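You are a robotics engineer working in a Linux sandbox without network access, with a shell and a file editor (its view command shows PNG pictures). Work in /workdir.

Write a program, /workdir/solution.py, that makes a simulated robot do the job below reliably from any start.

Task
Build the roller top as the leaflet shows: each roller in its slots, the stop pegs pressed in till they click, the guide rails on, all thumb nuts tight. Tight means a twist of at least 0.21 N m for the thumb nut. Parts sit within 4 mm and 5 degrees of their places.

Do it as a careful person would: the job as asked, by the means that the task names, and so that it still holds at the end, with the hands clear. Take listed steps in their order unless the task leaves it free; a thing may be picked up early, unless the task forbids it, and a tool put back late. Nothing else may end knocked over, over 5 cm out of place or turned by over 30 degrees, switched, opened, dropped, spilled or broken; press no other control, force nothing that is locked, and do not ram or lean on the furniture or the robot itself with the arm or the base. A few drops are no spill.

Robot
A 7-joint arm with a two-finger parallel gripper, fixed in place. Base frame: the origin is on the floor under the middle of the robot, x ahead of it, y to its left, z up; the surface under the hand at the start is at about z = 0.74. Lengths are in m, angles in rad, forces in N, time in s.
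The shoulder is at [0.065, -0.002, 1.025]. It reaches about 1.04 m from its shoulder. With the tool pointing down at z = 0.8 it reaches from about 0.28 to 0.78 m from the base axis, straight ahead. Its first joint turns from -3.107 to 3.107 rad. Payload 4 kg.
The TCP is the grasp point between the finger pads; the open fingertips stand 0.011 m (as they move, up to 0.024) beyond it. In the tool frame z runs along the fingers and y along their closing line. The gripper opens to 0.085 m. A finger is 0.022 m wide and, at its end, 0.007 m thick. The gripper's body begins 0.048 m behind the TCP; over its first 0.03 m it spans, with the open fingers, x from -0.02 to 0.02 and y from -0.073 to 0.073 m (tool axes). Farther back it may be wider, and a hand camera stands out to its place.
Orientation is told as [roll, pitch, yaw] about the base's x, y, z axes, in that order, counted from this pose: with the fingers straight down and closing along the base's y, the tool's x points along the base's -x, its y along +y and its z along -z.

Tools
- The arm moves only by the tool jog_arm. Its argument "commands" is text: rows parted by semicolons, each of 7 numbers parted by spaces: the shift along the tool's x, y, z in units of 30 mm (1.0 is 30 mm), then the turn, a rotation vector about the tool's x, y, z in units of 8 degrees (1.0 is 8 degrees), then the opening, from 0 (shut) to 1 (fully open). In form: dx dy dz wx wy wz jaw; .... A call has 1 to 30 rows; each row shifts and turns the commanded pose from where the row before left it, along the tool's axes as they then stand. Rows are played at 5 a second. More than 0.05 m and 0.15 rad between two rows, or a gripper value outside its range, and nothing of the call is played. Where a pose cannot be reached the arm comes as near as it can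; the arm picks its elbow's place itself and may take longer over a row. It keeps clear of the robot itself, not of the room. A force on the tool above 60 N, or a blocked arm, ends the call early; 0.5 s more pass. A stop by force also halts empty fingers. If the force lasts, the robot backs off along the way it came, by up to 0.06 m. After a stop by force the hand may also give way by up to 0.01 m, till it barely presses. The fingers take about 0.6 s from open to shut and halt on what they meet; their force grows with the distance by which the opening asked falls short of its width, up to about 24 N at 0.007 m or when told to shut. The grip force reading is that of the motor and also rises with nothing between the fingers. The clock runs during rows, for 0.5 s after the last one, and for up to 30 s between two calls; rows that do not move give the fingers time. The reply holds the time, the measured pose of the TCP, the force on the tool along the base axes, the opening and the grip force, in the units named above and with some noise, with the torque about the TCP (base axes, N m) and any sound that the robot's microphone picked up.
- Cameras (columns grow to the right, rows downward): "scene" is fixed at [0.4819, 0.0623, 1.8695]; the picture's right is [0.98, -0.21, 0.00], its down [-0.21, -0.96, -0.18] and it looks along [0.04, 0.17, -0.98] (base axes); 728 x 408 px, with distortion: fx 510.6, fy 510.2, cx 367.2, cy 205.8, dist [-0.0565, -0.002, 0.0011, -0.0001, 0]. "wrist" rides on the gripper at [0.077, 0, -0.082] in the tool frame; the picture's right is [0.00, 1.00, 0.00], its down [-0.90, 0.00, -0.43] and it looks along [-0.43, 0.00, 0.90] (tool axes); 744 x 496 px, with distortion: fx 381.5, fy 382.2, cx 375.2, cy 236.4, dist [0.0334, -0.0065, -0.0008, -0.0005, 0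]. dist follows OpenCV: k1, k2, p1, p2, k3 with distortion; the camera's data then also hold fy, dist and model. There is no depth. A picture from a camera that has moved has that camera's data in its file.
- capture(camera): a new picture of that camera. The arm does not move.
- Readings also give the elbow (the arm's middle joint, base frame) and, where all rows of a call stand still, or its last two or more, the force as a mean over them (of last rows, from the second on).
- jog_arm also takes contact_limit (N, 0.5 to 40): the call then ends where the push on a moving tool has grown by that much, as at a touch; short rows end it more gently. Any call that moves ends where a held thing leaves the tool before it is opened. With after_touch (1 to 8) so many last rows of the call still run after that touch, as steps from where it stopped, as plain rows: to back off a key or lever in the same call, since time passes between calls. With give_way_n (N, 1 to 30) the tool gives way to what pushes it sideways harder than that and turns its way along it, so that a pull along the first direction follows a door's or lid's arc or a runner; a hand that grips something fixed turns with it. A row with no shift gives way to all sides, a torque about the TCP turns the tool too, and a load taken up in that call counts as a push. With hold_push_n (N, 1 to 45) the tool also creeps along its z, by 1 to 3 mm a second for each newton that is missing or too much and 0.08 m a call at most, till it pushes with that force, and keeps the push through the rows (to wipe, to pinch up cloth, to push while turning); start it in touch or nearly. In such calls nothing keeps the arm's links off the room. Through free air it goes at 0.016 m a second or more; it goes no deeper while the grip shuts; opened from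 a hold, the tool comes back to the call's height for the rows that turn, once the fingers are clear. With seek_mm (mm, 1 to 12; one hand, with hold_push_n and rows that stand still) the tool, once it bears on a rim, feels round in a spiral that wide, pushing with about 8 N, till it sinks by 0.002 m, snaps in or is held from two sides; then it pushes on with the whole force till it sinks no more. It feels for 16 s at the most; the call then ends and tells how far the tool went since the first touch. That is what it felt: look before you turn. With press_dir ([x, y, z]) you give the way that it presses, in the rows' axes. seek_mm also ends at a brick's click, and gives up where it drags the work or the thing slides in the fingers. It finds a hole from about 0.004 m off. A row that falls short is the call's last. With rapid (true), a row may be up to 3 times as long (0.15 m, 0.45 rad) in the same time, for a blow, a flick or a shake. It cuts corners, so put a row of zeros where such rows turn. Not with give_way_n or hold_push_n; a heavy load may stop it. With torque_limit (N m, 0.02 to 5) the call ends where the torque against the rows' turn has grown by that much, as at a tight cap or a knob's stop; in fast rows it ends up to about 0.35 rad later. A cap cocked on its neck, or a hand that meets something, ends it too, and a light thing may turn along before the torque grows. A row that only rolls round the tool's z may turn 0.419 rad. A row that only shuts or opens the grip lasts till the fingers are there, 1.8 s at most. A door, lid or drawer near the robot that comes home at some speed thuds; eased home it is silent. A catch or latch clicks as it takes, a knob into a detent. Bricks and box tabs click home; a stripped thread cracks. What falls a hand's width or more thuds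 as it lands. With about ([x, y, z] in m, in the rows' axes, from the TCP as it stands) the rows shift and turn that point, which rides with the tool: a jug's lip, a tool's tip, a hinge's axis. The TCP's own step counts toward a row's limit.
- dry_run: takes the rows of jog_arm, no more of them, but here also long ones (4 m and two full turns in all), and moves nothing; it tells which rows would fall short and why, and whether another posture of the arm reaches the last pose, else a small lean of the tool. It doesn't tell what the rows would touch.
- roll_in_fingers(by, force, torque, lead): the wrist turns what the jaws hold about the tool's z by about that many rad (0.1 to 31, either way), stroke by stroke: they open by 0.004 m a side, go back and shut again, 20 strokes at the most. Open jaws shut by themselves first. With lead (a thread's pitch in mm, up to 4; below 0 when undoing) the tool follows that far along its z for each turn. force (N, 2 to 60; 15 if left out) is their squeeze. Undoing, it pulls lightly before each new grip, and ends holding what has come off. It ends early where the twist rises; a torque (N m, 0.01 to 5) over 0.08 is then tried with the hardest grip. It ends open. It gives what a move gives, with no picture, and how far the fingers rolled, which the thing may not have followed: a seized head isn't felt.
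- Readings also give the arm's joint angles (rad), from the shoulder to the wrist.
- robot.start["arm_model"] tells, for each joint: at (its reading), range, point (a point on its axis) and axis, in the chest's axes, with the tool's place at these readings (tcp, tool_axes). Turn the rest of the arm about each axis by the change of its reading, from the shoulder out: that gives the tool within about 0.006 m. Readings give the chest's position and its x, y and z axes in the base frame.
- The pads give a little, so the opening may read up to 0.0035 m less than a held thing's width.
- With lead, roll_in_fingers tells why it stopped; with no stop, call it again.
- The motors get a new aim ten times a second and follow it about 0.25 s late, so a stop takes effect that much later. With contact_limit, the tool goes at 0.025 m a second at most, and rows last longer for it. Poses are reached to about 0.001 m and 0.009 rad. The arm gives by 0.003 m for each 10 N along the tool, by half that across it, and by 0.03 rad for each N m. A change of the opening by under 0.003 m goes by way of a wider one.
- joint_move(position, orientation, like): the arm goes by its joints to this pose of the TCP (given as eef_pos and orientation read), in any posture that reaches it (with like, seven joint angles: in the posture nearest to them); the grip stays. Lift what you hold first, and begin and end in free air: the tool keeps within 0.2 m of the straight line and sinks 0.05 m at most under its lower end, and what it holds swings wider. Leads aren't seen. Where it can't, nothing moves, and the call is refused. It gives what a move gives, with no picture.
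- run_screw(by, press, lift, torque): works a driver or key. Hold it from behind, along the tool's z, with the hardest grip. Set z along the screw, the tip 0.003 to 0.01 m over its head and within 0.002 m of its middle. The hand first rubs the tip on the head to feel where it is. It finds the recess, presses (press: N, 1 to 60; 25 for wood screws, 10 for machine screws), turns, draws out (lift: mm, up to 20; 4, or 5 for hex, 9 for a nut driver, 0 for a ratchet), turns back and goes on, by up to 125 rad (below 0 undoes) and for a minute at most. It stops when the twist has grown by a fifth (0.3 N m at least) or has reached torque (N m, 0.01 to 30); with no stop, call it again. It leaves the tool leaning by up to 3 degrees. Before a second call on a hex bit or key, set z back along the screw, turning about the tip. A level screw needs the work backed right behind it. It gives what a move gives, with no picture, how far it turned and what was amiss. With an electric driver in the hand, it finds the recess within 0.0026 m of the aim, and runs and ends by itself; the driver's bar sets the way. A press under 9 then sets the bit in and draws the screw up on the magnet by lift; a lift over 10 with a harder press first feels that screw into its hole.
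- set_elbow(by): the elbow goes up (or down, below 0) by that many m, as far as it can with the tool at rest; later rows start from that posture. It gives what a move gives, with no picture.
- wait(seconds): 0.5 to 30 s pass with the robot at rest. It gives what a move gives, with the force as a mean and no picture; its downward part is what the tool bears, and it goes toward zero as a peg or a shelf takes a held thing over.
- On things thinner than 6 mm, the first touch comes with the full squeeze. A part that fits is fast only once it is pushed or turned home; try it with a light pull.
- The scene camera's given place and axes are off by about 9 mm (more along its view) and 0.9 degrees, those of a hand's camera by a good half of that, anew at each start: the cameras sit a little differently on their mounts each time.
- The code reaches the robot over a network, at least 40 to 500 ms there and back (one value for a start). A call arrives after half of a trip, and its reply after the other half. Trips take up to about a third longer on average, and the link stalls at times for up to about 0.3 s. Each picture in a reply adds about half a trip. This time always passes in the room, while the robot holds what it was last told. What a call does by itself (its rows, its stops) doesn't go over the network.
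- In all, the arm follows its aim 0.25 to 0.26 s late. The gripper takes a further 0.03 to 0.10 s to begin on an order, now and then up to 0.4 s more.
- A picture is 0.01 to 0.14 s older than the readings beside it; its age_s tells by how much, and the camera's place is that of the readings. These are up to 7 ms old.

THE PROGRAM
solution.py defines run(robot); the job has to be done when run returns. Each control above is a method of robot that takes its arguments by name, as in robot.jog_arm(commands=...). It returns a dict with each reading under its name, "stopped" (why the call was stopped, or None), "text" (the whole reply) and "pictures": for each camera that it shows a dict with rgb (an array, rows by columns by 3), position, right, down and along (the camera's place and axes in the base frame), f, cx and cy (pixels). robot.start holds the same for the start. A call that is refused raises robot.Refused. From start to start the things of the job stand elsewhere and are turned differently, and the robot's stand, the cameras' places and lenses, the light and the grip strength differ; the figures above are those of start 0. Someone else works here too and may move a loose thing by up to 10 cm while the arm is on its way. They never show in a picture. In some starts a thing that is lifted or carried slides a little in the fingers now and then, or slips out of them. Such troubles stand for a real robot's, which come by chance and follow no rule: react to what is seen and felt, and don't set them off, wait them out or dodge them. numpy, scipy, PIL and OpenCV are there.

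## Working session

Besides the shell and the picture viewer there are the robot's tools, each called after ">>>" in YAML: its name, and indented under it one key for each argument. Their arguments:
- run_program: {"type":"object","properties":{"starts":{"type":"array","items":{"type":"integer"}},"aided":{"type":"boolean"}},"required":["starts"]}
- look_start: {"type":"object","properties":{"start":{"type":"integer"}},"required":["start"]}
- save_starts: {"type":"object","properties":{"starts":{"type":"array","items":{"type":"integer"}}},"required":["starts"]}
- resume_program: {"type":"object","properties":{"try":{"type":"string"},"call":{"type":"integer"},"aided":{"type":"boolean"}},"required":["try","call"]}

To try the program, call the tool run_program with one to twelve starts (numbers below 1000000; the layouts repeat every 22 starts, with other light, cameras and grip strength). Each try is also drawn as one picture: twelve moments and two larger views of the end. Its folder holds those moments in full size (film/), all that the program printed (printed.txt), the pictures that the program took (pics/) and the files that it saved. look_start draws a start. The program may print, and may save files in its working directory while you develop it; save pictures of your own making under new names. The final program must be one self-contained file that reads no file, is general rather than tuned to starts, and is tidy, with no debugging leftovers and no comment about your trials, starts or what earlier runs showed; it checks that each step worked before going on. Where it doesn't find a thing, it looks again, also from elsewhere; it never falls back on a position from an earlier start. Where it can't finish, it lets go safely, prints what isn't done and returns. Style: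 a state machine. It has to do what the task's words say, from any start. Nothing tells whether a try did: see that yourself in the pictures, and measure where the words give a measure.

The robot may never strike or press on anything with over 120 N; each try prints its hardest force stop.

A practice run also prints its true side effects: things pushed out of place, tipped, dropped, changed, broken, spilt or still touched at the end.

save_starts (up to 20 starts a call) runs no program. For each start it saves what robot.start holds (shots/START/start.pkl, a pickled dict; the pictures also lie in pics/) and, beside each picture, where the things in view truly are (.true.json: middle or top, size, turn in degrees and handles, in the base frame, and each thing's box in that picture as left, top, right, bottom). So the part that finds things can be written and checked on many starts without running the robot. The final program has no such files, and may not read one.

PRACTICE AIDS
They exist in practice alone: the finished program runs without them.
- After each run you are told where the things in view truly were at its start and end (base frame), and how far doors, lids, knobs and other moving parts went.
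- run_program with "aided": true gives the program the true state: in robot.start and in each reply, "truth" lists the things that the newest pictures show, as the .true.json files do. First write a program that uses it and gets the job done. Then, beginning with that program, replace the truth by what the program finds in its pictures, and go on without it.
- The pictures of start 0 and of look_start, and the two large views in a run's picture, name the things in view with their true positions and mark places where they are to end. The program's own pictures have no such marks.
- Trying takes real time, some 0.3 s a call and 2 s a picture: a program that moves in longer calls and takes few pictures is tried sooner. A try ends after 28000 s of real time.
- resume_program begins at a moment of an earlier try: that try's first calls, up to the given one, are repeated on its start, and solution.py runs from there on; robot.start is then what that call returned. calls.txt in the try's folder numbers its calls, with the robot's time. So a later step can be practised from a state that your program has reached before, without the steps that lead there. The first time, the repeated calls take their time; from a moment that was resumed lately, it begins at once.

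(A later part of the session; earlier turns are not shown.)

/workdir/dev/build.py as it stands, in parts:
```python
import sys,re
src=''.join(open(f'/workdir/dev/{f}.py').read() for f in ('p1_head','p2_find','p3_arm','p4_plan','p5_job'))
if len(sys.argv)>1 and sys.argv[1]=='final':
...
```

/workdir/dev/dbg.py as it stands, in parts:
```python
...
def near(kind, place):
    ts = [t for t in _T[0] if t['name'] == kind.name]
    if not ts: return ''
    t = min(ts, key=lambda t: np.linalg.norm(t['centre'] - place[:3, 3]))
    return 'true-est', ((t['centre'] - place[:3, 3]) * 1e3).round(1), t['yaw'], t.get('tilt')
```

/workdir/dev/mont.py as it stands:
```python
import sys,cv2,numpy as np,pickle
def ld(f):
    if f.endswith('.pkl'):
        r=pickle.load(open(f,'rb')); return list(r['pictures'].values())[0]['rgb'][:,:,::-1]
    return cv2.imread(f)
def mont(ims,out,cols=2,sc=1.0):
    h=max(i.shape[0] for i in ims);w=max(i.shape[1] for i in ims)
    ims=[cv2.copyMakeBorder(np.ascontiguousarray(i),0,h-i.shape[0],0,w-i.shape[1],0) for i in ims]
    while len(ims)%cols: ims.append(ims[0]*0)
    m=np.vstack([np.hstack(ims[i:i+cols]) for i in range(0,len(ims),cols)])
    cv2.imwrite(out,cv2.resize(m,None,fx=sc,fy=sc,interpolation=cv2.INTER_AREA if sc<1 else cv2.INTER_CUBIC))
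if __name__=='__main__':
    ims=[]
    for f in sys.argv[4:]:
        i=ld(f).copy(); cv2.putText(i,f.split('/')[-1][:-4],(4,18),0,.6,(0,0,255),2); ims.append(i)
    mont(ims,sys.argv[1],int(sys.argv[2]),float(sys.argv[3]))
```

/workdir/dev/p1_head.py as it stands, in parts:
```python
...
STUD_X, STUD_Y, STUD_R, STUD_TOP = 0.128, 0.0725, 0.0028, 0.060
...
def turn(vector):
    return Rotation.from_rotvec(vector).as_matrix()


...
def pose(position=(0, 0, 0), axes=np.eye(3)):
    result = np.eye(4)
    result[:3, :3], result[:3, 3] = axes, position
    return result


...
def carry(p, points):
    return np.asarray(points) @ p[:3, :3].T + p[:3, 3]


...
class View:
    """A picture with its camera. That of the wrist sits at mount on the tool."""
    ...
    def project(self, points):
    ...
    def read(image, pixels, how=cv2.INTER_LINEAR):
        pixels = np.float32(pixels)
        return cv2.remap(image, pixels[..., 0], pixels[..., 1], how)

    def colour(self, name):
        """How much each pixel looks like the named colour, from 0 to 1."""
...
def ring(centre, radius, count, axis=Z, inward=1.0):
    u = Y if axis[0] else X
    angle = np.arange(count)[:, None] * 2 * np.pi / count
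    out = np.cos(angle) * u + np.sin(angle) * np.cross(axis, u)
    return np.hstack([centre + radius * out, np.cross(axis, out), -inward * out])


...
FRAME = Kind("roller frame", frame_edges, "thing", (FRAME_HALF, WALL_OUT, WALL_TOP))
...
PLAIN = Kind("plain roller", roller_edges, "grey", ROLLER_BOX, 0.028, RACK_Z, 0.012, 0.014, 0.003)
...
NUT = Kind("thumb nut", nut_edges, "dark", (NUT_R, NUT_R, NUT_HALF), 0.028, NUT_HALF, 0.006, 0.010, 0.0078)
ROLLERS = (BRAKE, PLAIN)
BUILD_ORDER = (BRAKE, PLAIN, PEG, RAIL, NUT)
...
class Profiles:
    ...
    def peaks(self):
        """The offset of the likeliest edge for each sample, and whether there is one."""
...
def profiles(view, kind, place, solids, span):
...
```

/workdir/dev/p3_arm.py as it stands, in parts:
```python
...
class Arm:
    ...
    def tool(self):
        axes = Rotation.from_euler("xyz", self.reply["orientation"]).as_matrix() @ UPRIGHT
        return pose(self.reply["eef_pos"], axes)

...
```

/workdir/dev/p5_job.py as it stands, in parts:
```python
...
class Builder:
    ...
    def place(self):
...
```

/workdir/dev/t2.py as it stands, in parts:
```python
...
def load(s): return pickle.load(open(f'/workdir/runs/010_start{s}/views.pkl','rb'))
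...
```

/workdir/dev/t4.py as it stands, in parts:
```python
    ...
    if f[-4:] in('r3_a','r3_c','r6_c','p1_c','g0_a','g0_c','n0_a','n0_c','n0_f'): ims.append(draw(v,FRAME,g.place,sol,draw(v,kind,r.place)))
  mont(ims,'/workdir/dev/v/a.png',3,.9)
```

```bash
cd /workdir; grep -v '      \.' runs/012_start7/log.txt | grep -v picture | cut -c1-170 | head -120
```

```text
   0.0 == FIND_FRAME None
   0.0 elbow (0.2774 -0.1017 1.37) (-0.421 0.62 -0.942 1.39 0.499 1.38 2.62)
   0.0    -> (0.253 -0.0482 1.39) (-0.208 0.503 -0.517 1.40 0.25 1.31 2.82)
   9.7 frame? ((0.7212 269) (0.8496 339))
   9.7 == CALIBRATE None
  14.8 cal 0.8608 136
  19.2 cal 0.7585 179
  24.7 cal 0.7524 155
  24.7 elbow (0.3588 -0.0252 1.32) (-0.061 0.798 -0.567 1.51 0.25 0.904 1.29)
  24.7    -> (0.3418 0.0182 1.33) (0.086 0.742 -0.304 1.52 0.003 0.887 1.49)
  30.1 cal 0.8052 124
  30.1 calibrated 0.7873 [4.74 1.59 -3.18 8.36 -4.76 -9.85] [0.4804 0.2829 0.7396] -0.8164
  30.1 == SURVEY None
  30.1 elbow (0.3357 0.0086 1.34) (0.051 0.723 -0.55 1.87 -0.265 0.515 1.56)
  30.1    -> (0.3104 0.0561 1.36) (0.25 0.66 -0.244 1.88 -0.627 0.599 1.88)
  47.0 frame 0.8448 637 [-0.7406 0.7973 -0.0422 0 -0 0.5244]
  47.0 cand brake roller 0.9665 0.8733 131 [0.2831 0.4718 0.7611]
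  47.0 cand brake roller 0.9651 0.9239 170 [0.7112 0.1093 0.7593]
  47.0 cand plain roller 0.9498 0.9677 180 [0.6694 0.1524 0.7593]
  47.0 cand plain roller 0.928 0.9301 173 [0.7535 0.0663 0.7589]
  47.0 cand plain roller 0.9189 0.8984 168 [0.2532 0.5236 0.7611]
  47.0 cand plain roller 0.9028 0.7312 136 [0.2233 0.5754 0.7619]
  47.0 cand plain roller 0.8863 0.8815 119 [0.1926 0.6258 0.7682]
  47.0 cand stop peg 0.9081 1.00 83 [0.6981 -0.1001 0.7636]
  47.0 cand stop peg 0.8819 0.9917 119 [0.6195 0.044 0.7633]
  47.0 cand guide rail 0.7561 0.9774 173 [0.3686 0.1903 0.747]
  47.0 cand guide rail 0.4532 0.9012 73 [0.3315 0.1645 0.7468]
  47.0 cand thumb nut 0.9884 0.9792 47 [0.074 0.4859 0.7484]
  47.0 cand thumb nut 0.9871 1.00 48 [0.1927 0.3736 0.7483]
  47.0 cand thumb nut 0.9772 0.9375 45 [0.1123 0.4314 0.7485]
  47.0 cand thumb nut 0.8819 0.625 30 [0.6723 0.4521 0.7484]
  47.0 found (2 5 2 2 4) (2 5 2 2 4) 1
  47.0 == CHOOSE None
  47.0 job brake roller slot 4 0.5973 [0.1663 0.6603 0.771 0.6072 -0 -0] 0.046 [0.6297 0.504 0.7757 0.1252 0 0]
  47.0 == PICK (brake roller slot 4)
  59.7 part 0.9667 87 [1.07 -0.4514 1.19 -0 -0 -1.35] (true-est [-0.2 0.2 -0.5] -46.00 90)
  61.8 part 0.9432 83 [-0.1419 0.0764 -0.2151 0 0 -0.4403] (true-est [-0.1 0.1 -0.3] -46.00 90)
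  67.9 == ALIGN (brake roller slot 4)
  72.0 held True 0.931 54 [0.2942 0.1053 0.7842 0.0017 6.37 -1.36] (true-est [-0.3 -0.3 -0.6] -46.00 90)
  72.0 held False 0.9333 56 [0.1383 0.1009 0.9944 0.0143 3.44 -1.62] (true-est [-0.2 -0.2 -0.4] -46.00 90)
  72.0 frame 0.7973 232 [0.7068 -0.3567 -0.0999 0 0 -0.9867]
  72.0 == PLACE (brake roller slot 4)
  81.4 gap True 0.9443
  84.1 == CHOOSE None
  84.1 job brake roller slot 7 1.84 [1.13 0.5219 0.7728 -0.602 0 -0] 0.046 [0.382 0.5371 0.7756 0.3719 0 0]
  84.1 == PICK (brake roller slot 7)
  89.1 part 0.9444 85 [0.9348 -0.6599 -1.06 0 0 -4.09] (true-est [-0 -0.1 -0.1] -60.00 90)
  91.2 part 0.9432 83 [0.3112 0.1476 -0.2581 -0 0 0.2129] (true-est [-0.3 -0.3 0.2] -60.00 90)
  97.2 == ALIGN (brake roller slot 7)
 101.8 held True 0.9194 57 [0.4616 0.1157 -0.2402 0.0008 2.81 -3.53] (true-est [-0.9 -0.3 0.4] -46.00 90)
 101.8 held False 0.9355 58 [0.5621 0.1346 -0.393 -0.0502 4.62 -3.79] (true-est [-1.00 -0.4 0.3] -46.00 90)
 101.8 frame 0.7885 164 [0.1778 -0.2777 -0.009 0 -0 0.247]
 101.8 == PLACE (brake roller slot 7)
 114.6 gap True 0.8228
 117.0 == INSPECT None
 123.1 frame 0.7988 544 [-0.4504 0.1114 0.0187 0 0 -0.5459]
 123.1 seat slot 4 0.8951 145 [-0.9273 -0.8532 0.2372 1.87 -2.01 1.02]
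 123.1 seat slot 7 0.8649 160 [-0.1016 -0.2442 -0.9662 7.93 -8.46 7.86]
 123.1 == CHOOSE None
 123.1 job plain roller slot 2 0.6203 [0.0953 0.6967 0.7706 0.6778 -0 -0] 0.046 [0.8036 0.5008 0.7756 -0.05 0 0]
 123.1 == PICK (plain roller slot 2)
 129.2 part 0.9444 85 [0.5239 -0.5135 0.3586 -0 -0 -2.14] (true-est [-0 0.2 0.7] -46.00 90)
 131.3 part 0.875 77 [-0.0988 0.484 0.0188 -0 0 -1.26] (true-est [0.1 -0.2 0.7] -46.00 90)
 137.6 == ALIGN (plain roller slot 2)
 142.9 held True 0.7241 42 [0.1792 0.0942 -0.3521 0.0066 6.64 3.07] (true-est [-0.4 -1.00 -0.1] -47.00 90)
 142.9 held False 0.7069 41 [0.4093 0.098 -0.6211 0.0171 10.76 3.01] (true-est [-0.6 -1.10 -0.4] -47.00 90)
 142.9 frame 0.7967 145 [0.7762 -0.3539 0.0261 0 -0 0.1332]
 142.9 == PLACE (plain roller slot 2)
 148.0 gap True 1.04
 150.4 == CHOOSE None
 150.4 job plain roller slot 1 1.02 [1.36 0.6397 0.7799 -0.8338 0 -0] 0.046 [0.8891 0.5051 0.7756 -0.1354 0 0]
 150.4 == PICK (plain roller slot 1)
 155.7 part 0.9111 82 [1.58 1.34 -6.66 0 0 -3.85] (true-est [-0.1 -0.2 -1.60] -60.00 90)
 157.8 part 0.8876 79 [0.431 -0.0786 -1.30 -0 0 -0.4019] (true-est [-0.6 -0.1 -0.3] -60.00 90)
 164.8 == ALIGN (plain roller slot 1)
 168.9 held True 0.6316 36 [0.1952 0.1812 0.5028 0.0013 11.41 1.08] (true-est [-0.3 -0.4 -0.6] -47.00 91)
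 168.9 held False 0.6441 38 [0.2577 0.1546 0.8414 -0.0439 16.95 1.82] (true-est [-0.3 -0.5 -0.2] -47.00 91)
 168.9 frame 0.7534 110 [-0.2878 0.0293 0.0138 0 -0 0.2483]
 168.9 == PLACE (plain roller slot 1)
 175.0 gap True 0.8628
 177.3 == CHOOSE None
 177.3 job plain roller slot 6 0.9179 [0.245 0.6282 0.771 0.5263 -0 -0] 0.046 [0.4595 0.5228 0.7756 0.2945 0 0]
 177.3 == PICK (plain roller slot 6)
 182.5 part 0.9111 82 [-0.3948 0.5917 -0.5729 -0 0 1.62] (true-est [-0 0 1.30] -46.00 90)
 184.6 part 0.6477 57 [0.0939 -0.1774 0.6103 0 0 -0.9672] (true-est [-0.1 0.2 0.6] -46.00 90)
 191.1 == ALIGN (plain roller slot 6)
 194.2 held True 0.7818 43 [0.637 0.1273 -0.5099 0.0086 6.13 3.91] (true-est [-0.1 -0.1 -0.3] -47.00 90)
 194.2 held False 0.8 44 [0.8724 0.1532 -0.8497 0.0029 10.05 3.90] (true-est [-0.3 -0.2 -0.6] -47.00 90)
 194.2 frame 0.7686 176 [-0.2166 0.1595 0.2047 -0 -0 0.3609]
 194.2 == PLACE (plain roller slot 6)
 206.8 gap True 0.2468
 209.2 == CHOOSE None
 209.2 job plain roller slot 3 1.37 [1.29 0.5981 0.7736 -0.7676 0 -0] 0.046 [0.7151 0.5006 0.7758 0.0392 -0 0]
 209.2 == PICK (plain roller slot 3)
 215.2 part 0.9222 83 [0.7715 0.2294 -1.01 0 -0 -4.10] (true-est [-0 0.4 -0.9] -60.00 90)
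 217.2 part 0.8315 74 [-0.2005 -0.0173 -0.6837 -0 0 0.9293] (true-est [0.2 0.4 -0.2] -60.00 90)
 223.1 == ALIGN (plain roller slot 3)
 227.2 held True 0.7544 43 [0.8439 0.1166 -0.2568 0.0033 13.17 2.46] (true-est [-0.3 -1.10 -0.2] -47.00 91)
 227.2 held False 0.7544 43 [1.06 0.1306 -0.4928 0.0136 18.52 2.52] (true-est [-0.5 -1.20 -0.4] -47.00 91)
 227.2 frame 0.7633 158 [0.0006 0.0836 -0.1465 -0 -0 -0.1449]
 227.2 == PLACE (plain roller slot 3)
 233.4 gap True 0.8181
 236.1 == CHOOSE None
 236.1 job plain roller slot 5 1.36 [1.22 0.5581 0.7728 -0.6911 -0 0] 0.046 [0.5425 0.5117 0.7757 0.2117 -0 0]
 236.1 == PICK (plain roller slot 5)
 240.7 part 0.9333 84 [-0.2935 0.9788 -2.47 0 0 -2.92] (true-est [0.1 -0.6 1.30] -60.00 90)
 242.8 part 0.5455 48 [0.8704 -0.0691 1.56 -0 0 -0.6843] (true-est [-0.7 -0.6 -0.2] -60.00 90)
 242.8 TROUBLE the plain roller is not where it was
 242.8 == RECOVER (plain roller slot 5)
 244.9 == SURVEY None
 257.6 frame 0.8236 565 [-0.9124 -0.0558 0.1303 0 -0 -0.1874]
 257.6 cand plain roller 0.8667 0.7166 134 [0.2527 0.5244 0.7604]
 257.6 cand stop peg 0.9256 1.00 84 [0.6978 -0.1003 0.7648]
 257.6 cand stop peg 0.8811 1.00 120 [0.6193 0.0433 0.764]
 257.6 cand guide rail 0.7337 0.9605 170 [0.3688 0.1896 0.7477]
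 257.6 cand guide rail 0.4433 0.8734 69 [0.3314 0.1636 0.7471]
 257.6 cand thumb nut 0.9917 0.9583 46 [0.0743 0.486 0.7485]
 257.6 cand thumb nut 0.9913 0.8958 43 [0.1125 0.4314 0.7484]
 257.6 cand thumb nut 0.9773 1.00 48 [0.1929 0.3737 0.7484]
 257.6 cand thumb nut 0.8493 0.625 30 [0.6717 0.4498 0.7484]
```

```bash
cd /workdir && awk '/job guide rail/{f=1} f' runs/012_start45/log.txt | cut -c1-190 | head -62
```

```text
 431.3 job guide rail the left wall 0.8396 [-0.7453 0.4522 0.7683 1.54 -0 0] 0.034 [-0.7517 0.6704 0.8027 1.58 0 -0]
 431.3 == PICK (guide rail the left wall)
 438.1       .  [0.3927 -0.3068 0.8482] e [0.4 -0.1 -0.1 -1.40 -4.30 2.90] F [0 -0.2 0] T [0.02 -0.01 -0.01] o 0.0341 0.2  
 438.1 picture 42
 438.1 part 1.00 160 [-0.3285 -1.08 0.5442 -0 0 -1.61] (true-est [0.3 0 -0.1] -134.00 0)
 440.8       .  [0.3914 -0.308 0.8015] e [-0.6 -0.2 0.7 1.40 -1.40 1.60] F [0.2 0.1 -0.2] T [0.04 0.01 -0.01] o 0.0341 0.1  
 440.8 picture 43
 440.8 part 1.00 112 [0.3175 -0.125 -0.6388 -0 -0 -1.35] (true-est [0 0.1 0.5] -134.00 0)
 442.8       .  [0.3925 -0.3082 0.8002] e [0.1 -0.2 0 1.40 -1.40 2.90] F [0.4 0.1 -0.4] T [-0.02 -0.02 0.01] o 0.0341 0.1  
 445.1       . {'contact_limit': 6} [0.392 -0.3083 0.7677] e [-0.3 -0.5 -0.4 2.40 0.5 2.00] F [-0.5 -0.5 0.9] T [0.03 -0.01 0.01] o 0.0341 0.1  
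 446.6       .  [0.3921 -0.3083 0.7682] e [-0.2 -0.5 0.1 1.00 -1.00 2.00] F [-0 0.2 0.2] T [-0.08 0.09 -0.01] o 0.0159 28.50  
 448.0       .  [0.3921 -0.3082 0.8033] e [-0.2 -0.4 0.2 1.00 -1.00 2.00] F [-0.9 0 -0.7] T [0.03 -0.01 -0.01] o 0.0159 28.50  
 448.0 == ALIGN (guide rail the left wall)
 451.8       .  [0.55 -0.4587 0.8451] e [0.5 -0.5 -1.10 1.80 7.90 -3.40] F [0.2 -0.1 -0.3] T [0.03 -0.01 0.02] o 0.0159 28.80  
 451.8 picture 44
 451.8 held True 0.9844 63 [0.0164 0.0145 -0.0657 0.0738 1.82 3.67] (true-est [0.1 -0.5 -0.1] -133.00 0)
 451.8 held False 0.9844 63 [0.0191 0.0126 -0.1812 0.2322 1.53 3.70] (true-est [0.1 -0.5 -0.2] -133.00 0)
 451.8 frame 0.9231 48 [-0.7593 -0.6252 0.2551 0 0 -1.22]
 451.8 == PLACE (guide rail the left wall)
 453.8       .  [0.5483 -0.4588 0.8425] e [-0.2 -0 -0.8 -5.30 4.90 3.20] F [-1.20 0.7 -0.3] T [-0.06 -0.09 0.04] o 0.0159 28.60  
 455.0       .  [0.5485 -0.4599 0.8327] e [-0 -1.10 0.4 4.10 1.80 1.20] F [0.2 -0.3 -0.3] T [0.04 -0.01 0.01] o 0.0159 28.80  
 456.3       .  [0.5488 -0.4584 0.8325] e [0.2 -0.1 0.3 -2.70 2.10 -5.40] F [0.3 0.4 -0.8] T [0.05 0 -0.01] o 0.0159 28.50  
 457.6       .  [0.5487 -0.4585 0.832] e [0.3 0.1 -0 -5.80 3.10 -0.5] F [-0.7 -0.7 -0.8] T [0.05 -0.06 -0.02] o 0.0159 29.10  
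 458.9       .  [0.5484 -0.4588 0.832] e [0.1 -0.1 -0.2 2.50 3.20 1.80] F [1.10 -0.5 -1.10] T [0 0.01 0.01] o 0.0159 28.40  
 460.2       .  [0.5482 -0.4587 0.8326] e [-0.2 0 0.1 -0.3 2.50 -5.00] F [0.9 0.7 -0.9] T [0.03 -0.06 0] o 0.0159 28.60  
 461.5       .  [0.5482 -0.4587 0.8323] e [-0.4 0.1 0 -0.8 0.7 -0.1] F [0 0.3 -1.20] T [0.03 -0.07 0] o 0.0159 28.60  
 464.1       . {'contact_limit': 4} [0.5484 -0.4587 0.8161] e [-0.2 0.1 21.80 -0.9 2.10 -2.10] F [-1.50 -0.1 -0.1] T [0.1 -0.12 0] o 0.0159 28.70  stopped in row 8: the force on the tool cha
 464.1 gap True 13.80
 464.1 TROUBLE the guide rail did not go into the left wall
 464.1 == RECOVER (guide rail the left wall)
 465.9       .  [0.5482 -0.4594 0.8463] e [-0.2 -0.7 0.2 0.8 -2.10 2.00] F [0.4 0.3 -0.6] T [0.03 -0.01 0.04] o 0.0159 28.70  
 465.9 == ALIGN (guide rail the left wall)
 468.0       .  [0.5482 -0.4594 0.8462] e [-0.3 -0.6 0.1 0.1 -2.70 3.20] F [-0 -0.1 -0.6] T [0.05 -0.03 -0.02] o 0.0159 29.10  
 468.0 picture 45
 468.0 held True 0.9688 62 [-0.057 -0.0064 -0.0219 0.038 -0.7343 0.0255] (true-est [-0.6 -0.4 -0] -132.00 0)
 468.0 held False 0.9688 62 [-0.0692 -0.0012 -0.1759 0.1546 -2.15 -0.0272] (true-est [-0.6 -0.4 -0.2] -132.00 0)
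 468.0 frame 0.8627 44 [-0.0528 -0.2195 0.0306 0 0 -0.3467]
 468.0 == PLACE (guide rail the left wall)
 470.1       .  [0.5485 -0.4583 0.8426] e [-0 0.7 -0.8 -0.5 -2.10 3.50] F [0 -0.7 -0.6] T [0.04 -0.03 0.01] o 0.0159 28.50  
 471.4       .  [0.5483 -0.4591 0.8325] e [-0.2 -0.1 0.1 -0.5 -2.10 -5.50] F [0.2 -0.7 -1.50] T [0.03 -0.09 -0.02] o 0.0159 28.80  
 472.7       .  [0.5486 -0.4589 0.8318] e [-0 0 -0.5 1.40 -2.20 1.30] F [0.2 0.7 -1.60] T [0.03 0 -0.02] o 0.0159 29.20  
 475.2       . {'contact_limit': 4} [0.5487 -0.459 0.816] e [0.1 -0.1 21.70 0.7 -1.50 1.30] F [-0.4 0.1 0.1] T [-0.04 0.01 0.01] o 0.0159 28.30  stopped in row 8: the force on the tool chang
 475.2 gap True 13.58
 475.2 TROUBLE the guide rail did not go into the left wall
 475.2 == RECOVER (guide rail the left wall)
 476.9       .  [0.5496 -0.4589 0.8462] e [0.9 0.1 0.1 -0.6 -2.20 -0] F [-0.7 0 -0.1] T [0.05 -0.02 -0.03] o 0.0159 28.80  
 476.9 == ALIGN (guide rail the left wall)
 479.1       .  [0.5486 -0.4588 0.846] e [0.1 0.2 -0.1 0.3 -2.80 3.50] F [-0.4 -0.3 -0.9] T [0.04 -0.03 0.01] o 0.0159 29.00  
 479.1 picture 46
 479.1 held True 0.9844 63 [-0.0034 -0 -0.0456 0.0548 -0.5081 0.0032] (true-est [-0 0 0.2] -132.00 0)
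 479.1 held False 0.9844 63 [-0.0223 0.0087 -0.3019 0.1983 -2.92 -0.0764] (true-est [-0 0 -0.1] -132.00 0)
 479.1 frame 0.8627 44 [0.1117 0.1839 0.0705 -0 0 -1.41]
 479.1 == PLACE (guide rail the left wall)
 481.1       .  [0.5477 -0.4603 0.8436] e [-0.1 -0.5 0.2 1.00 6.10 -4.10] F [0.1 0.1 0] T [0.04 -0.03 -0.03] o 0.0159 29.00  
 482.4       .  [0.5479 -0.4598 0.8317] e [0.1 0 -0.7 1.00 6.10 -4.10] F [-0.2 -0.5 -0.9] T [0.01 -0.04 0.02] o 0.0159 28.90  
 483.7       .  [0.5478 -0.4598 0.8332] e [0 0 0.5 3.30 -2.70 3.20] F [0.3 -0.5 -0.6] T [0 -0.01 0.01] o 0.0159 28.40  
 485.0       .  [0.5472 -0.46 0.8329] e [-0.5 -0.2 0.8 -2.10 0.5 -2.30] F [0.2 0.6 -1.10] T [0.04 -0.05 -0.01] o 0.0159 29.30  
 486.3       .  [0.5481 -0.4598 0.8323] e [-0.1 -0.1 0.5 -5.20 1.60 -5.20] F [0 1.50 -0.2] T [0.04 -0.05 -0.02] o 0.0159 28.60  
 487.6       .  [0.548 -0.459 0.832] e [0.1 0.7 0.1 2.30 2.60 0.9] F [-0.7 0.2 -0.9] T [0.07 -0.04 0.01] o 0.0159 28.70  
 488.9       .  [0.547 -0.4599 0.8319] e [-0.8 0.4 -0.3 -1.80 1.70 4.30] F [0.1 0.1 -1.90] T [0.03 -0.06 -0.03] o 0.0159 28.50  
 490.2       .  [0.5482 -0.4598 0.8324] e [-0.2 0.4 -0.1 -0.6 1.60 -1.20] F [0.1 0.1 -0.8] T [0.03 -0.06 0.02] o 0.0159 28.60  
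 491.5       .  [0.5482 -0.4598 0.8326] e [0.1 0.4 0.1 -1.60 -0.1 -4.10] F [0.1 1.00 -0.5] T [0.02 -0.05 -0.02] o 0.0159 28.70  
```

```bash
cd /workdir && awk '/job guide rail/{f=1} f' runs/012_start45/log.txt | grep -E "contact_limit|gap" | cut -c1-300; awk '/job guide rail/{f=1} f' runs/012_start7/log.txt | grep -E "contact_limit|gap|held|job" | cut -c1-300 | head -24; tail -5 runs/012_start45/calls.txt | cut -c1-300
```

```text
 445.1       . {'contact_limit': 6} [0.392 -0.3083 0.7677] e [-0.3 -0.5 -0.4 2.40 0.5 2.00] F [-0.5 -0.5 0.9] T [0.03 -0.01 0.01] o 0.0341 0.1  
 464.1       . {'contact_limit': 4} [0.5484 -0.4587 0.8161] e [-0.2 0.1 21.80 -0.9 2.10 -2.10] F [-1.50 -0.1 -0.1] T [0.1 -0.12 0] o 0.0159 28.70  stopped in row 8: the force on the tool changed by as much as was asked; the commanded pose now lies on the ro
 464.1 gap True 13.80
 475.2       . {'contact_limit': 4} [0.5487 -0.459 0.816] e [0.1 -0.1 21.70 0.7 -1.50 1.30] F [-0.4 0.1 0.1] T [-0.04 0.01 0.01] o 0.0159 28.30  stopped in row 8: the force on the tool changed by as much as was asked; the commanded pose now lies on the ro
 475.2 gap True 13.58
 493.1       . {'contact_limit': 4} [0.548 -0.4599 0.829] e [-0.1 0.3 34.50 -0.2 1.40 -4.10] F [-0.2 -0.5 -0.4] T [0.13 -0.09 0.02] o 0.0159 28.30  stopped in row 4: the force on the tool changed by as much as was asked; the commanded pose now lies on the ro
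 493.1 gap True 26.56
 505.9       . {'contact_limit': 4} [0.5495 -0.4582 0.8076] e [0.3 -0.3 13.20 -8.50 4.60 -4.70] F [0.6 -0.6 0.6] T [0.03 0 -0.04] o 0.0159 28.60  stopped in row 11: the force on the tool changed by as much as was asked; the commanded pose now lies on the r
 505.9 gap True 5.86
 522.0       . {'contact_limit': 4} [0.5495 -0.4596 0.816] e [0.4 0.4 20.70 10.00 -1.80 0.5] F [0.4 0.5 -2.10] T [0.05 -0.01 0.01] o 0.0159 28.70  stopped in row 8: the force on the tool changed by as much as was asked; the commanded pose now lies on the ro
 522.0 gap True 12.57
 538.0       . {'contact_limit': 4} [0.5479 -0.4583 0.8172] e [0.9 -0.2 22.00 -3.10 -0.8 -1.90] F [2.10 0 -1.80] T [-0.01 -0.04 -0.09] o 0.0159 29.10  stopped in row 7: the force on the tool changed by as much as was asked; the commanded pose now lies on the ro
 538.0 gap True 14.12
 556.2       . {'contact_limit': 4} [0.5482 -0.461 0.8295] e [-0.6 0.6 34.80 0.8 -1.40 1.50] F [0.6 1.10 -0.5] T [0.06 -0.05 0.01] o 0.0159 28.90  stopped in row 4: the force on the tool changed by as much as was asked; the commanded pose now lies on the ro
 556.2 gap True 26.69
 566.9       . {'contact_limit': 4} [0.549 -0.4575 0.816] e [1.00 -0.5 21.50 2.90 -1.90 4.40] F [-0.1 -0.7 0.8] T [0.09 -0.12 -0.01] o 0.0159 28.90  stopped in row 7: the force on the tool changed by as much as was asked; the commanded pose now lies on the ro
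 566.9 gap True 13.18
 578.5       . {'contact_limit': 4} [0.5473 -0.46 0.8291] e [0.5 -0.3 34.30 -5.90 0.8 2.20] F [-0.5 -0.2 0.8] T [0.05 -0.06 0.03] o 0.0159 28.50  stopped in row 4: the force on the tool changed by as much as was asked; the commanded pose now lies on the ro
 578.5 gap True 26.43
 430.4 job guide rail the left wall 1.06 [0.4181 0.3796 0.7703 -1.20 -0 0] 0.034 [0.525 0.5878 0.8024 -1.34 0 0]
 442.7       . {'contact_limit': 6} [0.4061 0.1535 0.767] e [-0.8 0.4 -0.1 0 0 -2.40] F [0 0 0.7] T [0.02 0.01 0.01] o 0.0345 0.1  
 448.6 held True 0.9692 63 [0.4188 0.1539 -0.3337 0.119 9.06 1.80] (true-est [-0.2 -0.1 0.8] -47.00 0)
 448.6 held False 1.00 66 [0.4212 0.1668 -0.9663 -0.1489 6.34 1.75] (true-est [-0.1 -0 0.2] -47.00 0)
 457.9       . {'contact_limit': 4} [0.5684 0.2966 0.815] e [-0 0.3 21.60 -3.60 -4.20 2.10] F [1.20 -0.7 1.00] T [-0.14 -0.13 0.01] o 0.0159 38.40  stopped in row 9: the force on the tool changed by as much as was asked; the commanded pose now lies on the ro
 457.9 gap True 13.55
 461.3 held True 0.9692 63 [-0.0315 0.0184 -0.1772 -0.0057 1.90 -0.4557] (true-est [0.4 0 0.9] -47.00 1)
 461.3 held False 0.9697 64 [-0.1342 0.0668 -0.929 -0.2813 -4.96 -0.9665] (true-est [0.5 0 0.1] -47.00 1)
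 474.6       . {'contact_limit': 4} [0.5675 0.2956 0.8014] e [-0.8 0.5 8.90 1.40 -4.30 -4.80] F [0.2 -0.2 -1.20] T [-0.02 -0.07 0.01] o 0.0159 37.90  stopped in row 12: the force on the tool changed by as much as was asked; the commanded pose now lies on the r
 474.6 gap True 0.5506
 477.0 job guide rail the right wall 1.36 [0.3942 0.3319 0.7702 -1.23 -0 -0] 0.034 [0.4515 0.4484 0.8023 -1.27 -0 0]
 488.7       . {'contact_limit': 6} [0.3657 0.126 0.7659] e [0.3 -1.40 -1.00 1.50 1.10 0.4] F [0.2 0 0.4] T [0 -0.02 0.01] o 0.0338 0.1  
 494.3 held True 0.8154 53 [0.2689 -0.0505 -0.0414 0.0396 1.60 3.62] (true-est [0.2 0.3 1.20] 133.00 0)
 494.3 held False 0.7846 51 [0.2898 -0.0863 -0.0768 0.1781 1.82 3.94] (true-est [0.1 0.3 1.10] 133.00 0)
 507.4 held True 0.8308 54 [-0.0108 0.0363 0.0082 0.0972 0.0548 -1.09] (true-est [-0.4 0.2 0.7] 134.00 0)
 507.4 held False 0.8308 54 [-0.0049 0.0312 0.0915 0.3207 0.8044 -1.07] (true-est [-0.4 0.2 0.8] 134.00 0)
 519.0 held True 0.7692 50 [-0.0289 0.0059 -0.0487 -0.0209 1.28 -0.8405] (true-est [-0.1 -0.1 0.8] 133.00 0)
 519.0 held False 0.7692 50 [-0.0609 0.0374 -0.4666 -0.0967 -1.99 -1.11] (true-est [-0 -0.1 0.4] 133.00 0)
 543.2 held True 0.7846 51 [0.0287 0.0385 -0.0144 0.0524 -0.4469 -0.6231] (true-est [-0.6 0.5 0.9] 133.00 0)
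 543.2 held False 0.7656 49 [-0.0095 0.0805 -0.5015 0.1511 -4.89 -0.9974] (true-est [-0.5 0.5 0.4] 133.00 0)
 550.3       . {'contact_limit': 4} [0.4628 0.1954 0.8005] e [-0.3 0.4 6.10 1.10 -3.10 -1.40] F [-0.4 1.20 0.8] T [-0.06 -0.1 -0.01] o 0.0157 37.90  stopped in row 13: the force on the tool changed by as much as was asked; the commanded pose now lies on the r
 550.3 gap True -1.94
 591.0 job thumb nut the front left stud 0.4631 [1.54 0.4856 0.7662 -1.28 -0 0] 0.046 [0.4048 0.6096 0.8303 -1.22 -0 -0]
 606.9       . {'contact_limit': 6} [0.0738 0.4855 0.7665] e [-1.10 -0.8 0 0.4 -1.40 -0.1] F [-0.3 -1.00 -0.4] T [0 0 -0.03] o 0.0464 0.1  
329 574.1 s jog_arm
330 575.5 s jog_arm
331 576.8 s jog_arm
332 578.5 s jog_arm
333 580.4 s jog_arm
```

View /workdir/runs/012_start45/film.png

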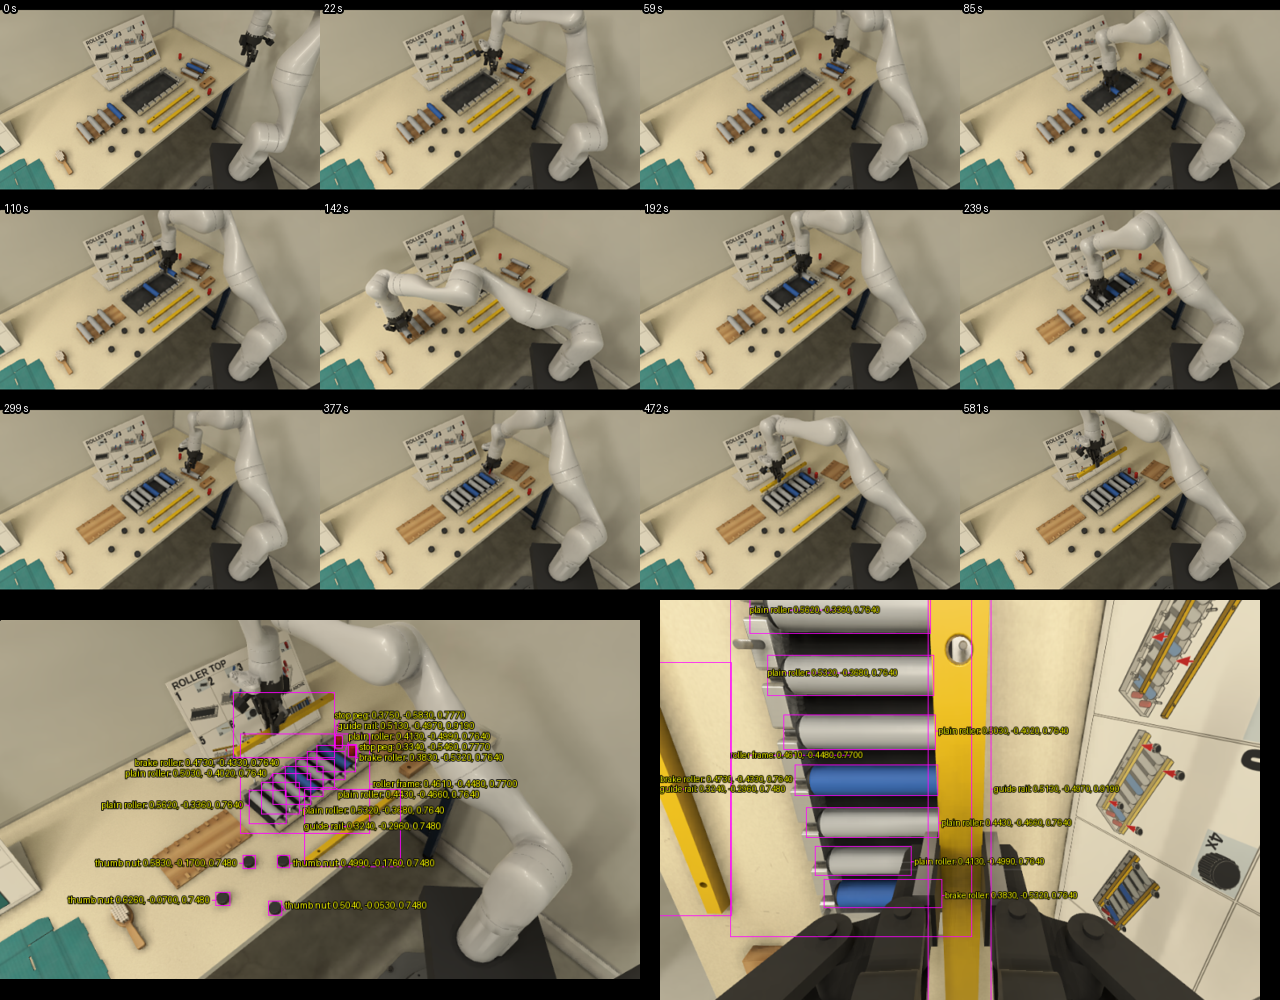

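```bash
cd /workdir && cat > dev/tv.py <<'EOF'
import sys,pickle,time,glob; sys.path.insert(0,'/workdir/dev')
for _f in ('p1_head','p2_find','p3_arm','p4_plan','p5_job'): exec(open(f'/workdir/dev/{_f}.py').read())
from mont import mont
np.set_printoptions(precision=2,suppress=True,linewidth=200)
def log(*a): pass
K={k.name:k for k in BUILD_ORDER}
def rd(run): return glob.glob(f'/workdir/runs/{run}*')[0] if '_start' not in run else f'/workdir/runs/{run}'
def lv(run,n):
    d=pickle.load(open(f'{rd(run)}/v{n:03d}.pkl','rb')); p=dict(d['picture'],rgb=cv2.imdecode(d['png'],1)[:,:,::-1])
    return View(p,d['tint'],d['tool'],d['mount'],d['opening']),d
COL={'red':(0,0,255),'blue':(255,0,0),'yellow':(0,220,255),'grey':(255,255,255),'dark':(255,0,255),'wood':(0,90,150),'table':(60,110,60)}
def classes(v):
    im=sum(v.colour(k)[...,None]*np.array(c) for k,c in COL.items())*v.open[...,None]
    return np.uint8(np.clip(im,0,255))
def draw(v,kind,place,solids=(),zoom=3,half=None,base=None):
    im=np.ascontiguousarray(v.picture['rgb'][:,:,::-1] if base is None else base)
    im=cv2.resize(im,None,fx=zoom,fy=zoom,interpolation=cv2.INTER_CUBIC)
    p=profiles(v,kind,place,solids,2.5)
    if p is not None:
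        o,ok=p.peaks()
        for q,a,b in zip(v.project(p.points),o,ok):
            cv2.circle(im,tuple(np.int32((q+.5)*zoom)),2,(0,255,0) if b and abs(a)<1.1 else (0,255,255) if b else (0,0,255),-1)
    if half:
        c=np.int32(v.project(place[:3,3])*zoom); h=half*zoom; im=cv2.copyMakeBorder(im,h,h,h,h,0)[c[1]:c[1]+2*h,c[0]:c[0]+2*h]
    return im
def bgr(v): return np.ascontiguousarray(v.picture['rgb'][:,:,::-1])
def tplace(d,kind,near):
    t=min([t for t in d['truth'] if t['name']==kind.name],key=lambda t:np.linalg.norm(t['centre']-near[:3,3]))
    return pose(t['centre'],turn(Z*np.radians(t['yaw']+90*(kind in ROLLERS))))
if __name__=='__main__':
    ims=[]
    for a in sys.argv[3:]:
        run,ns=a.split(':')
        for n in ns.split(','):
            v,d=lv(run,int(n.rstrip('c'))); im=classes(v) if n.endswith('c') else bgr(v); cv2.putText(im,n,(4,24),0,.8,(0,0,255),2); ims.append(im)
    mont(ims,'/workdir/dev/v/a.png',int(sys.argv[1]),float(sys.argv[2]))
EOF
grep -B3 -E "TROUBLE the plain|TROUBLE the thumb" runs/012_start7/log.txt | grep -v '   \. ' | head -16 | cut -c1-200;  awk '/job guide rail the right/{f=1} f' runs/012_start7/log.txt | grep -E "TROUB|frame|==|seat|job" | cut -c1-200 | head -50
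```

```text
 242.8 picture 30
 242.8 part 0.5455 48 [0.8704 -0.0691 1.56 -0 0 -0.6843] (true-est [-0.7 -0.6 -0.2] -60.00 90)
 242.8 TROUBLE the plain roller is not where it was
--
 273.8 picture 35
 273.8 part 0.5227 46 [0.5787 0.0348 1.89 0 0 -1.70] (true-est [-0.9 -0.6 -0.3] -60.00 90)
 273.8 TROUBLE the plain roller is not where it was
--
 615.2 picture 79
 615.2 held True 0.5 13 [-1.48 0.3493 -0.1266 -0.18 -1.09 -0.0012] (true-est [0.8 -0.1 0.7] -140.00 2)
 615.2 held False 0.1786 5 [7.47 -0.0598 1.60 -0.1157 -0.2274 0.1265] (true-est [-5.60 6.20 2.40] -140.00 2)
 615.2 TROUBLE the thumb nut is not seen in the hand
--
 618.5 picture 80
 618.5 held True 0.4615 12 [-1.34 0.3041 -0.1381 -0.0997 -1.13 -0.0007] (true-est [0.4 -0 1.20] -140.00 2)
 618.5 held False 0.1786 5 [8.12 -0.0181 1.77 0.1015 -0.7285 -0.0848] (true-est [-6.40 6.60 3.00] -140.00 2)
 477.0 job guide rail the right wall 1.36 [0.3942 0.3319 0.7702 -1.23 -0 -0] 0.034 [0.4515 0.4484 0.8023 -1.27 -0 0]
 477.0 == PICK (guide rail the right wall)
 491.4 == ALIGN (guide rail the right wall)
 494.3 frame 1.00 29 [-0.4465 -0.3631 -0.1274 0 0 -0.0856]
 494.3 frame 1.00 29 [-0.5422 -0.4479 -0.0027 0 0 -0.0641]
 494.3 == FIND_FRAME (guide rail the right wall)
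 501.3 frame? ((0.1729 69) (0.1639 69))
 501.3 frame? ((0.4918 179) (0.5518 197))
 501.3 == ALIGN (guide rail the right wall)
 507.4 frame 0.5333 16 [-0.6148 -0.121 -0.1158 0 -0 0.4452]
 507.4 frame 0.5484 17 [-1.23 -0.683 -0.0053 -0 -0 0.8513]
 507.4 == FIND_FRAME (guide rail the right wall)
 512.8 frame? ((0.198 79) (0.1663 70))
 512.8 frame? ((0.463 169) (0.5577 198))
 512.8 == ALIGN (guide rail the right wall)
 519.0 frame 0.5333 16 [-0.0439 -0.214 -0.0365 -0 0 -0.9048]
 519.0 frame 0.5667 17 [-1.56 -1.64 -0.0085 0 0 -1.84]
 519.0 == FIND_FRAME (guide rail the right wall)
 524.5 frame? ((0.1759 70) (0.1671 70))
 524.5 frame? ((0.4613 167) (0.5462 195))
 524.5 frame? ((0.1581 37) (0.1538 38))
 524.5 frame? ((0.1404 57) (0.1385 59))
 530.3 frame? ((0.4189 155) (0.4208 154))
 530.3 frame? ((0.1061 42) (0.1224 47))
 530.3 frame? ((0.4142 128) (0.4373 129))
 530.3 frame? ((0.2982 113) (0.288 110))
 537.2 frame? ((0.5032 158) (0.5728 177))
 537.2 == ALIGN (guide rail the right wall)
 543.2 frame 1.00 30 [0.1207 -1.17 -0.1481 0 0 -3.12]
 543.2 == PLACE (guide rail the right wall)
 552.6 == INSPECT None
 560.2 frame 0.5616 123 [-0.1006 0.7724 -1.03 0 0 1.70]
 560.2 frame 0.4977 108 [0.1264 1.21 -0.2348 0 0 2.44]
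 560.2 == FIND_FRAME None
 564.2 frame? ((0.5432 220) (0.5352 228))
 564.2 frame? ((0.2238 96) (0.2028 88))
 564.2 frame? ((0.1711 32) (0.1436 28))
 564.2 frame? ((0.1722 52) (0.1729 51))
 570.2 frame? ((0.5469 204) (0.419 163))
 570.2 frame? ((0.1408 58) (0.1262 52))
 570.2 frame? ((0.186 45) (0.218 46))
 570.2 frame? ((0.304 100) (0.3 96))
 577.2 frame? ((0.2408 105) (0.1812 79))
 577.2 frame? ((0.4606 152) (0.5778 193))
 577.2 == SURVEY None
 591.0 frame 0.7309 201 [-1.24 1.91 0.7926 -0 -0 3.57]
 591.0 == CHOOSE None
 591.0 job thumb nut the front left stud 0.4631 [1.54 0.4856 0.7662 -1.28 -0 0] 0.046 [0.4048 0.6096 0.8303 -1.22 -0 -0]
 591.0 == PICK (thumb nut the front left stud)
 609.5 == ALIGN (thumb nut the front left stud)
```

```bash
cd /workdir && grep -E "picture" runs/012_start7/log.txt | awk '$1>490 && $1<565' | tr '\n' ' '; cat > /tmp/t.py <<'EOF'
exec(open('/workdir/dev/tv.py').read().split("if __name__")[0])
v,d=lv('012_start7',30); a=draw(v,PLAIN,tplace(d,PLAIN,d['place']),zoom=1); b=classes(v)
v,d=lv('012_start7',79); c=draw(v,NUT,v.tool@d['held'],zoom=4,half=62); e=draw(v,NUT,v.tool@d['held'],zoom=4,half=62,base=classes(v))
f=bgr(v)
v,d=lv('012_start7',61); g=bgr(v)
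mont([a,b,f,np.hstack([c,e])[:, 124:868],g,bgr(lv('012_start7',69)[0])],'/workdir/dev/v/a.png',2,1)
EOF
python3 /tmp/t.py
```

```text
 494.3 picture 60  501.3 picture 61  507.4 picture 62  512.8 picture 63  519.0 picture 64  524.5 picture 65  530.3 picture 66  537.2 picture 67  543.2 picture 68  557.0 picture 69  560.2 picture 70  564.2 picture 71 
```

View /workdir/dev/v/a.png

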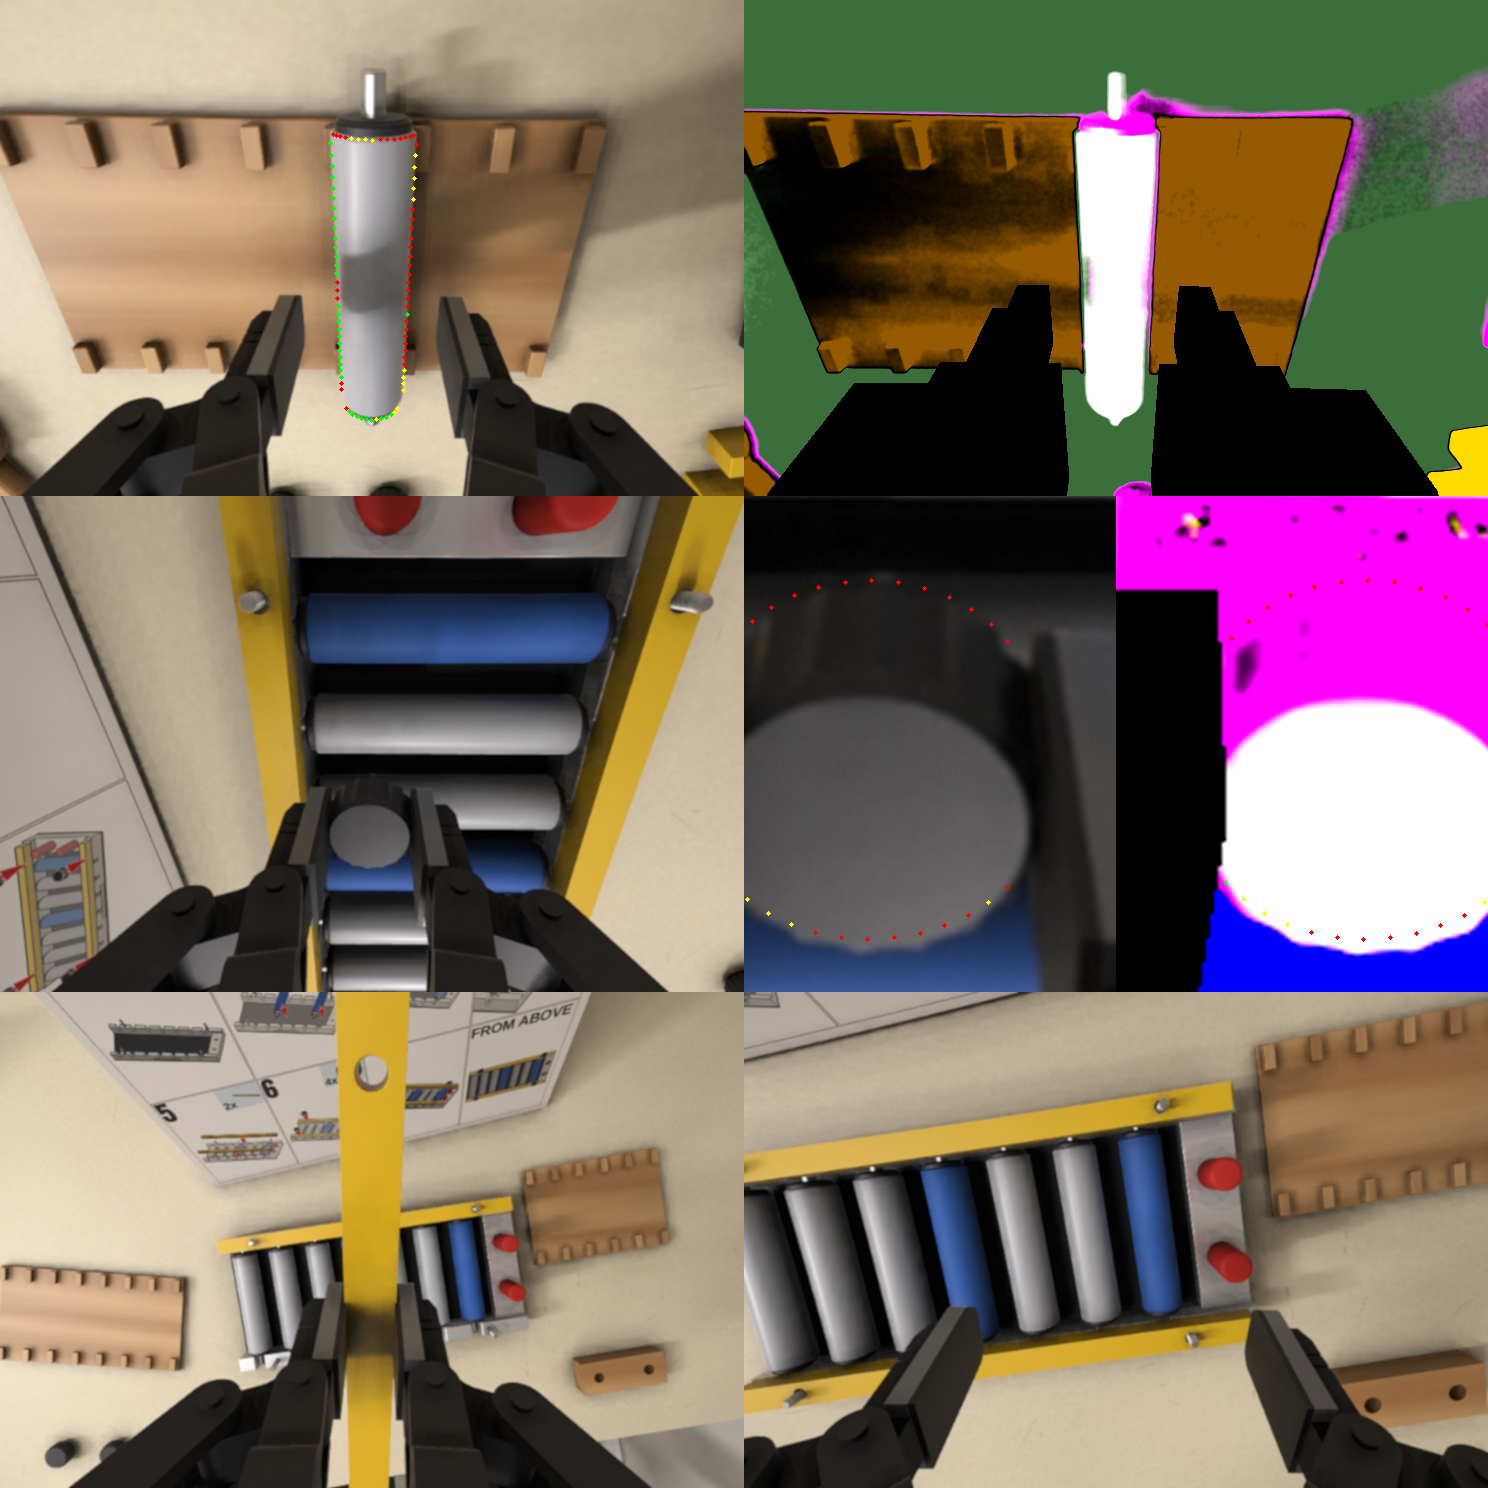

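```bash
cd /workdir && cat > /tmp/t.py <<'EOF'
exec(open('/workdir/dev/tv.py').read().split("if __name__")[0])
ims=[]
v,d=lv('012_start7',79); F=d['frame']
for s in (1,-1): ims.append(draw(v,FRAME,F@pose((STUD_X,s*STUD_Y,.055))@pose((-STUD_X,-s*STUD_Y,-.055)),zoom=6)[0:0]); 
ims=[]
for run,n,x,s in (('012_start7',79,1,1),('012_start7',79,1,-1),('012_start7',69,1,1),('012_start45',44,-1,-1),('012_start7',57,1,-1),('012_start7',57,-1,-1)):
    v,d=lv(run,n); F=d['frame']; c=v.project(carry(F,(x*STUD_X,s*STUD_Y,.052))); print(c)
    if not(0<c[0]<744 and 0<c[1]<496): continue
    im=cv2.resize(bgr(v),None,fx=6,fy=6,interpolation=cv2.INTER_CUBIC)
    for z,r in ((.060,.0028),(.050,.0036)):
        for q in v.project(carry(F,ring(np.array([x*STUD_X,s*STUD_Y,z]),r,16)[:,:3])): cv2.circle(im,tuple(np.int32((q+.5)*6)),1,(0,0,255),-1)
    h=180; c=np.int32(c*6); ims.append(cv2.copyMakeBorder(im,h,h,h,h,0)[c[1]:c[1]+2*h,c[0]:c[0]+2*h])
mont(ims,'/workdir/dev/v/a.png',4,1)
EOF
python3 /tmp/t.py
```

```text
[240.06 113.26]
[717.44 113.9 ]
[419.22 113.06]
[-93.52  56.22]
[828.95  66.88]
[605.1  521.46]
```

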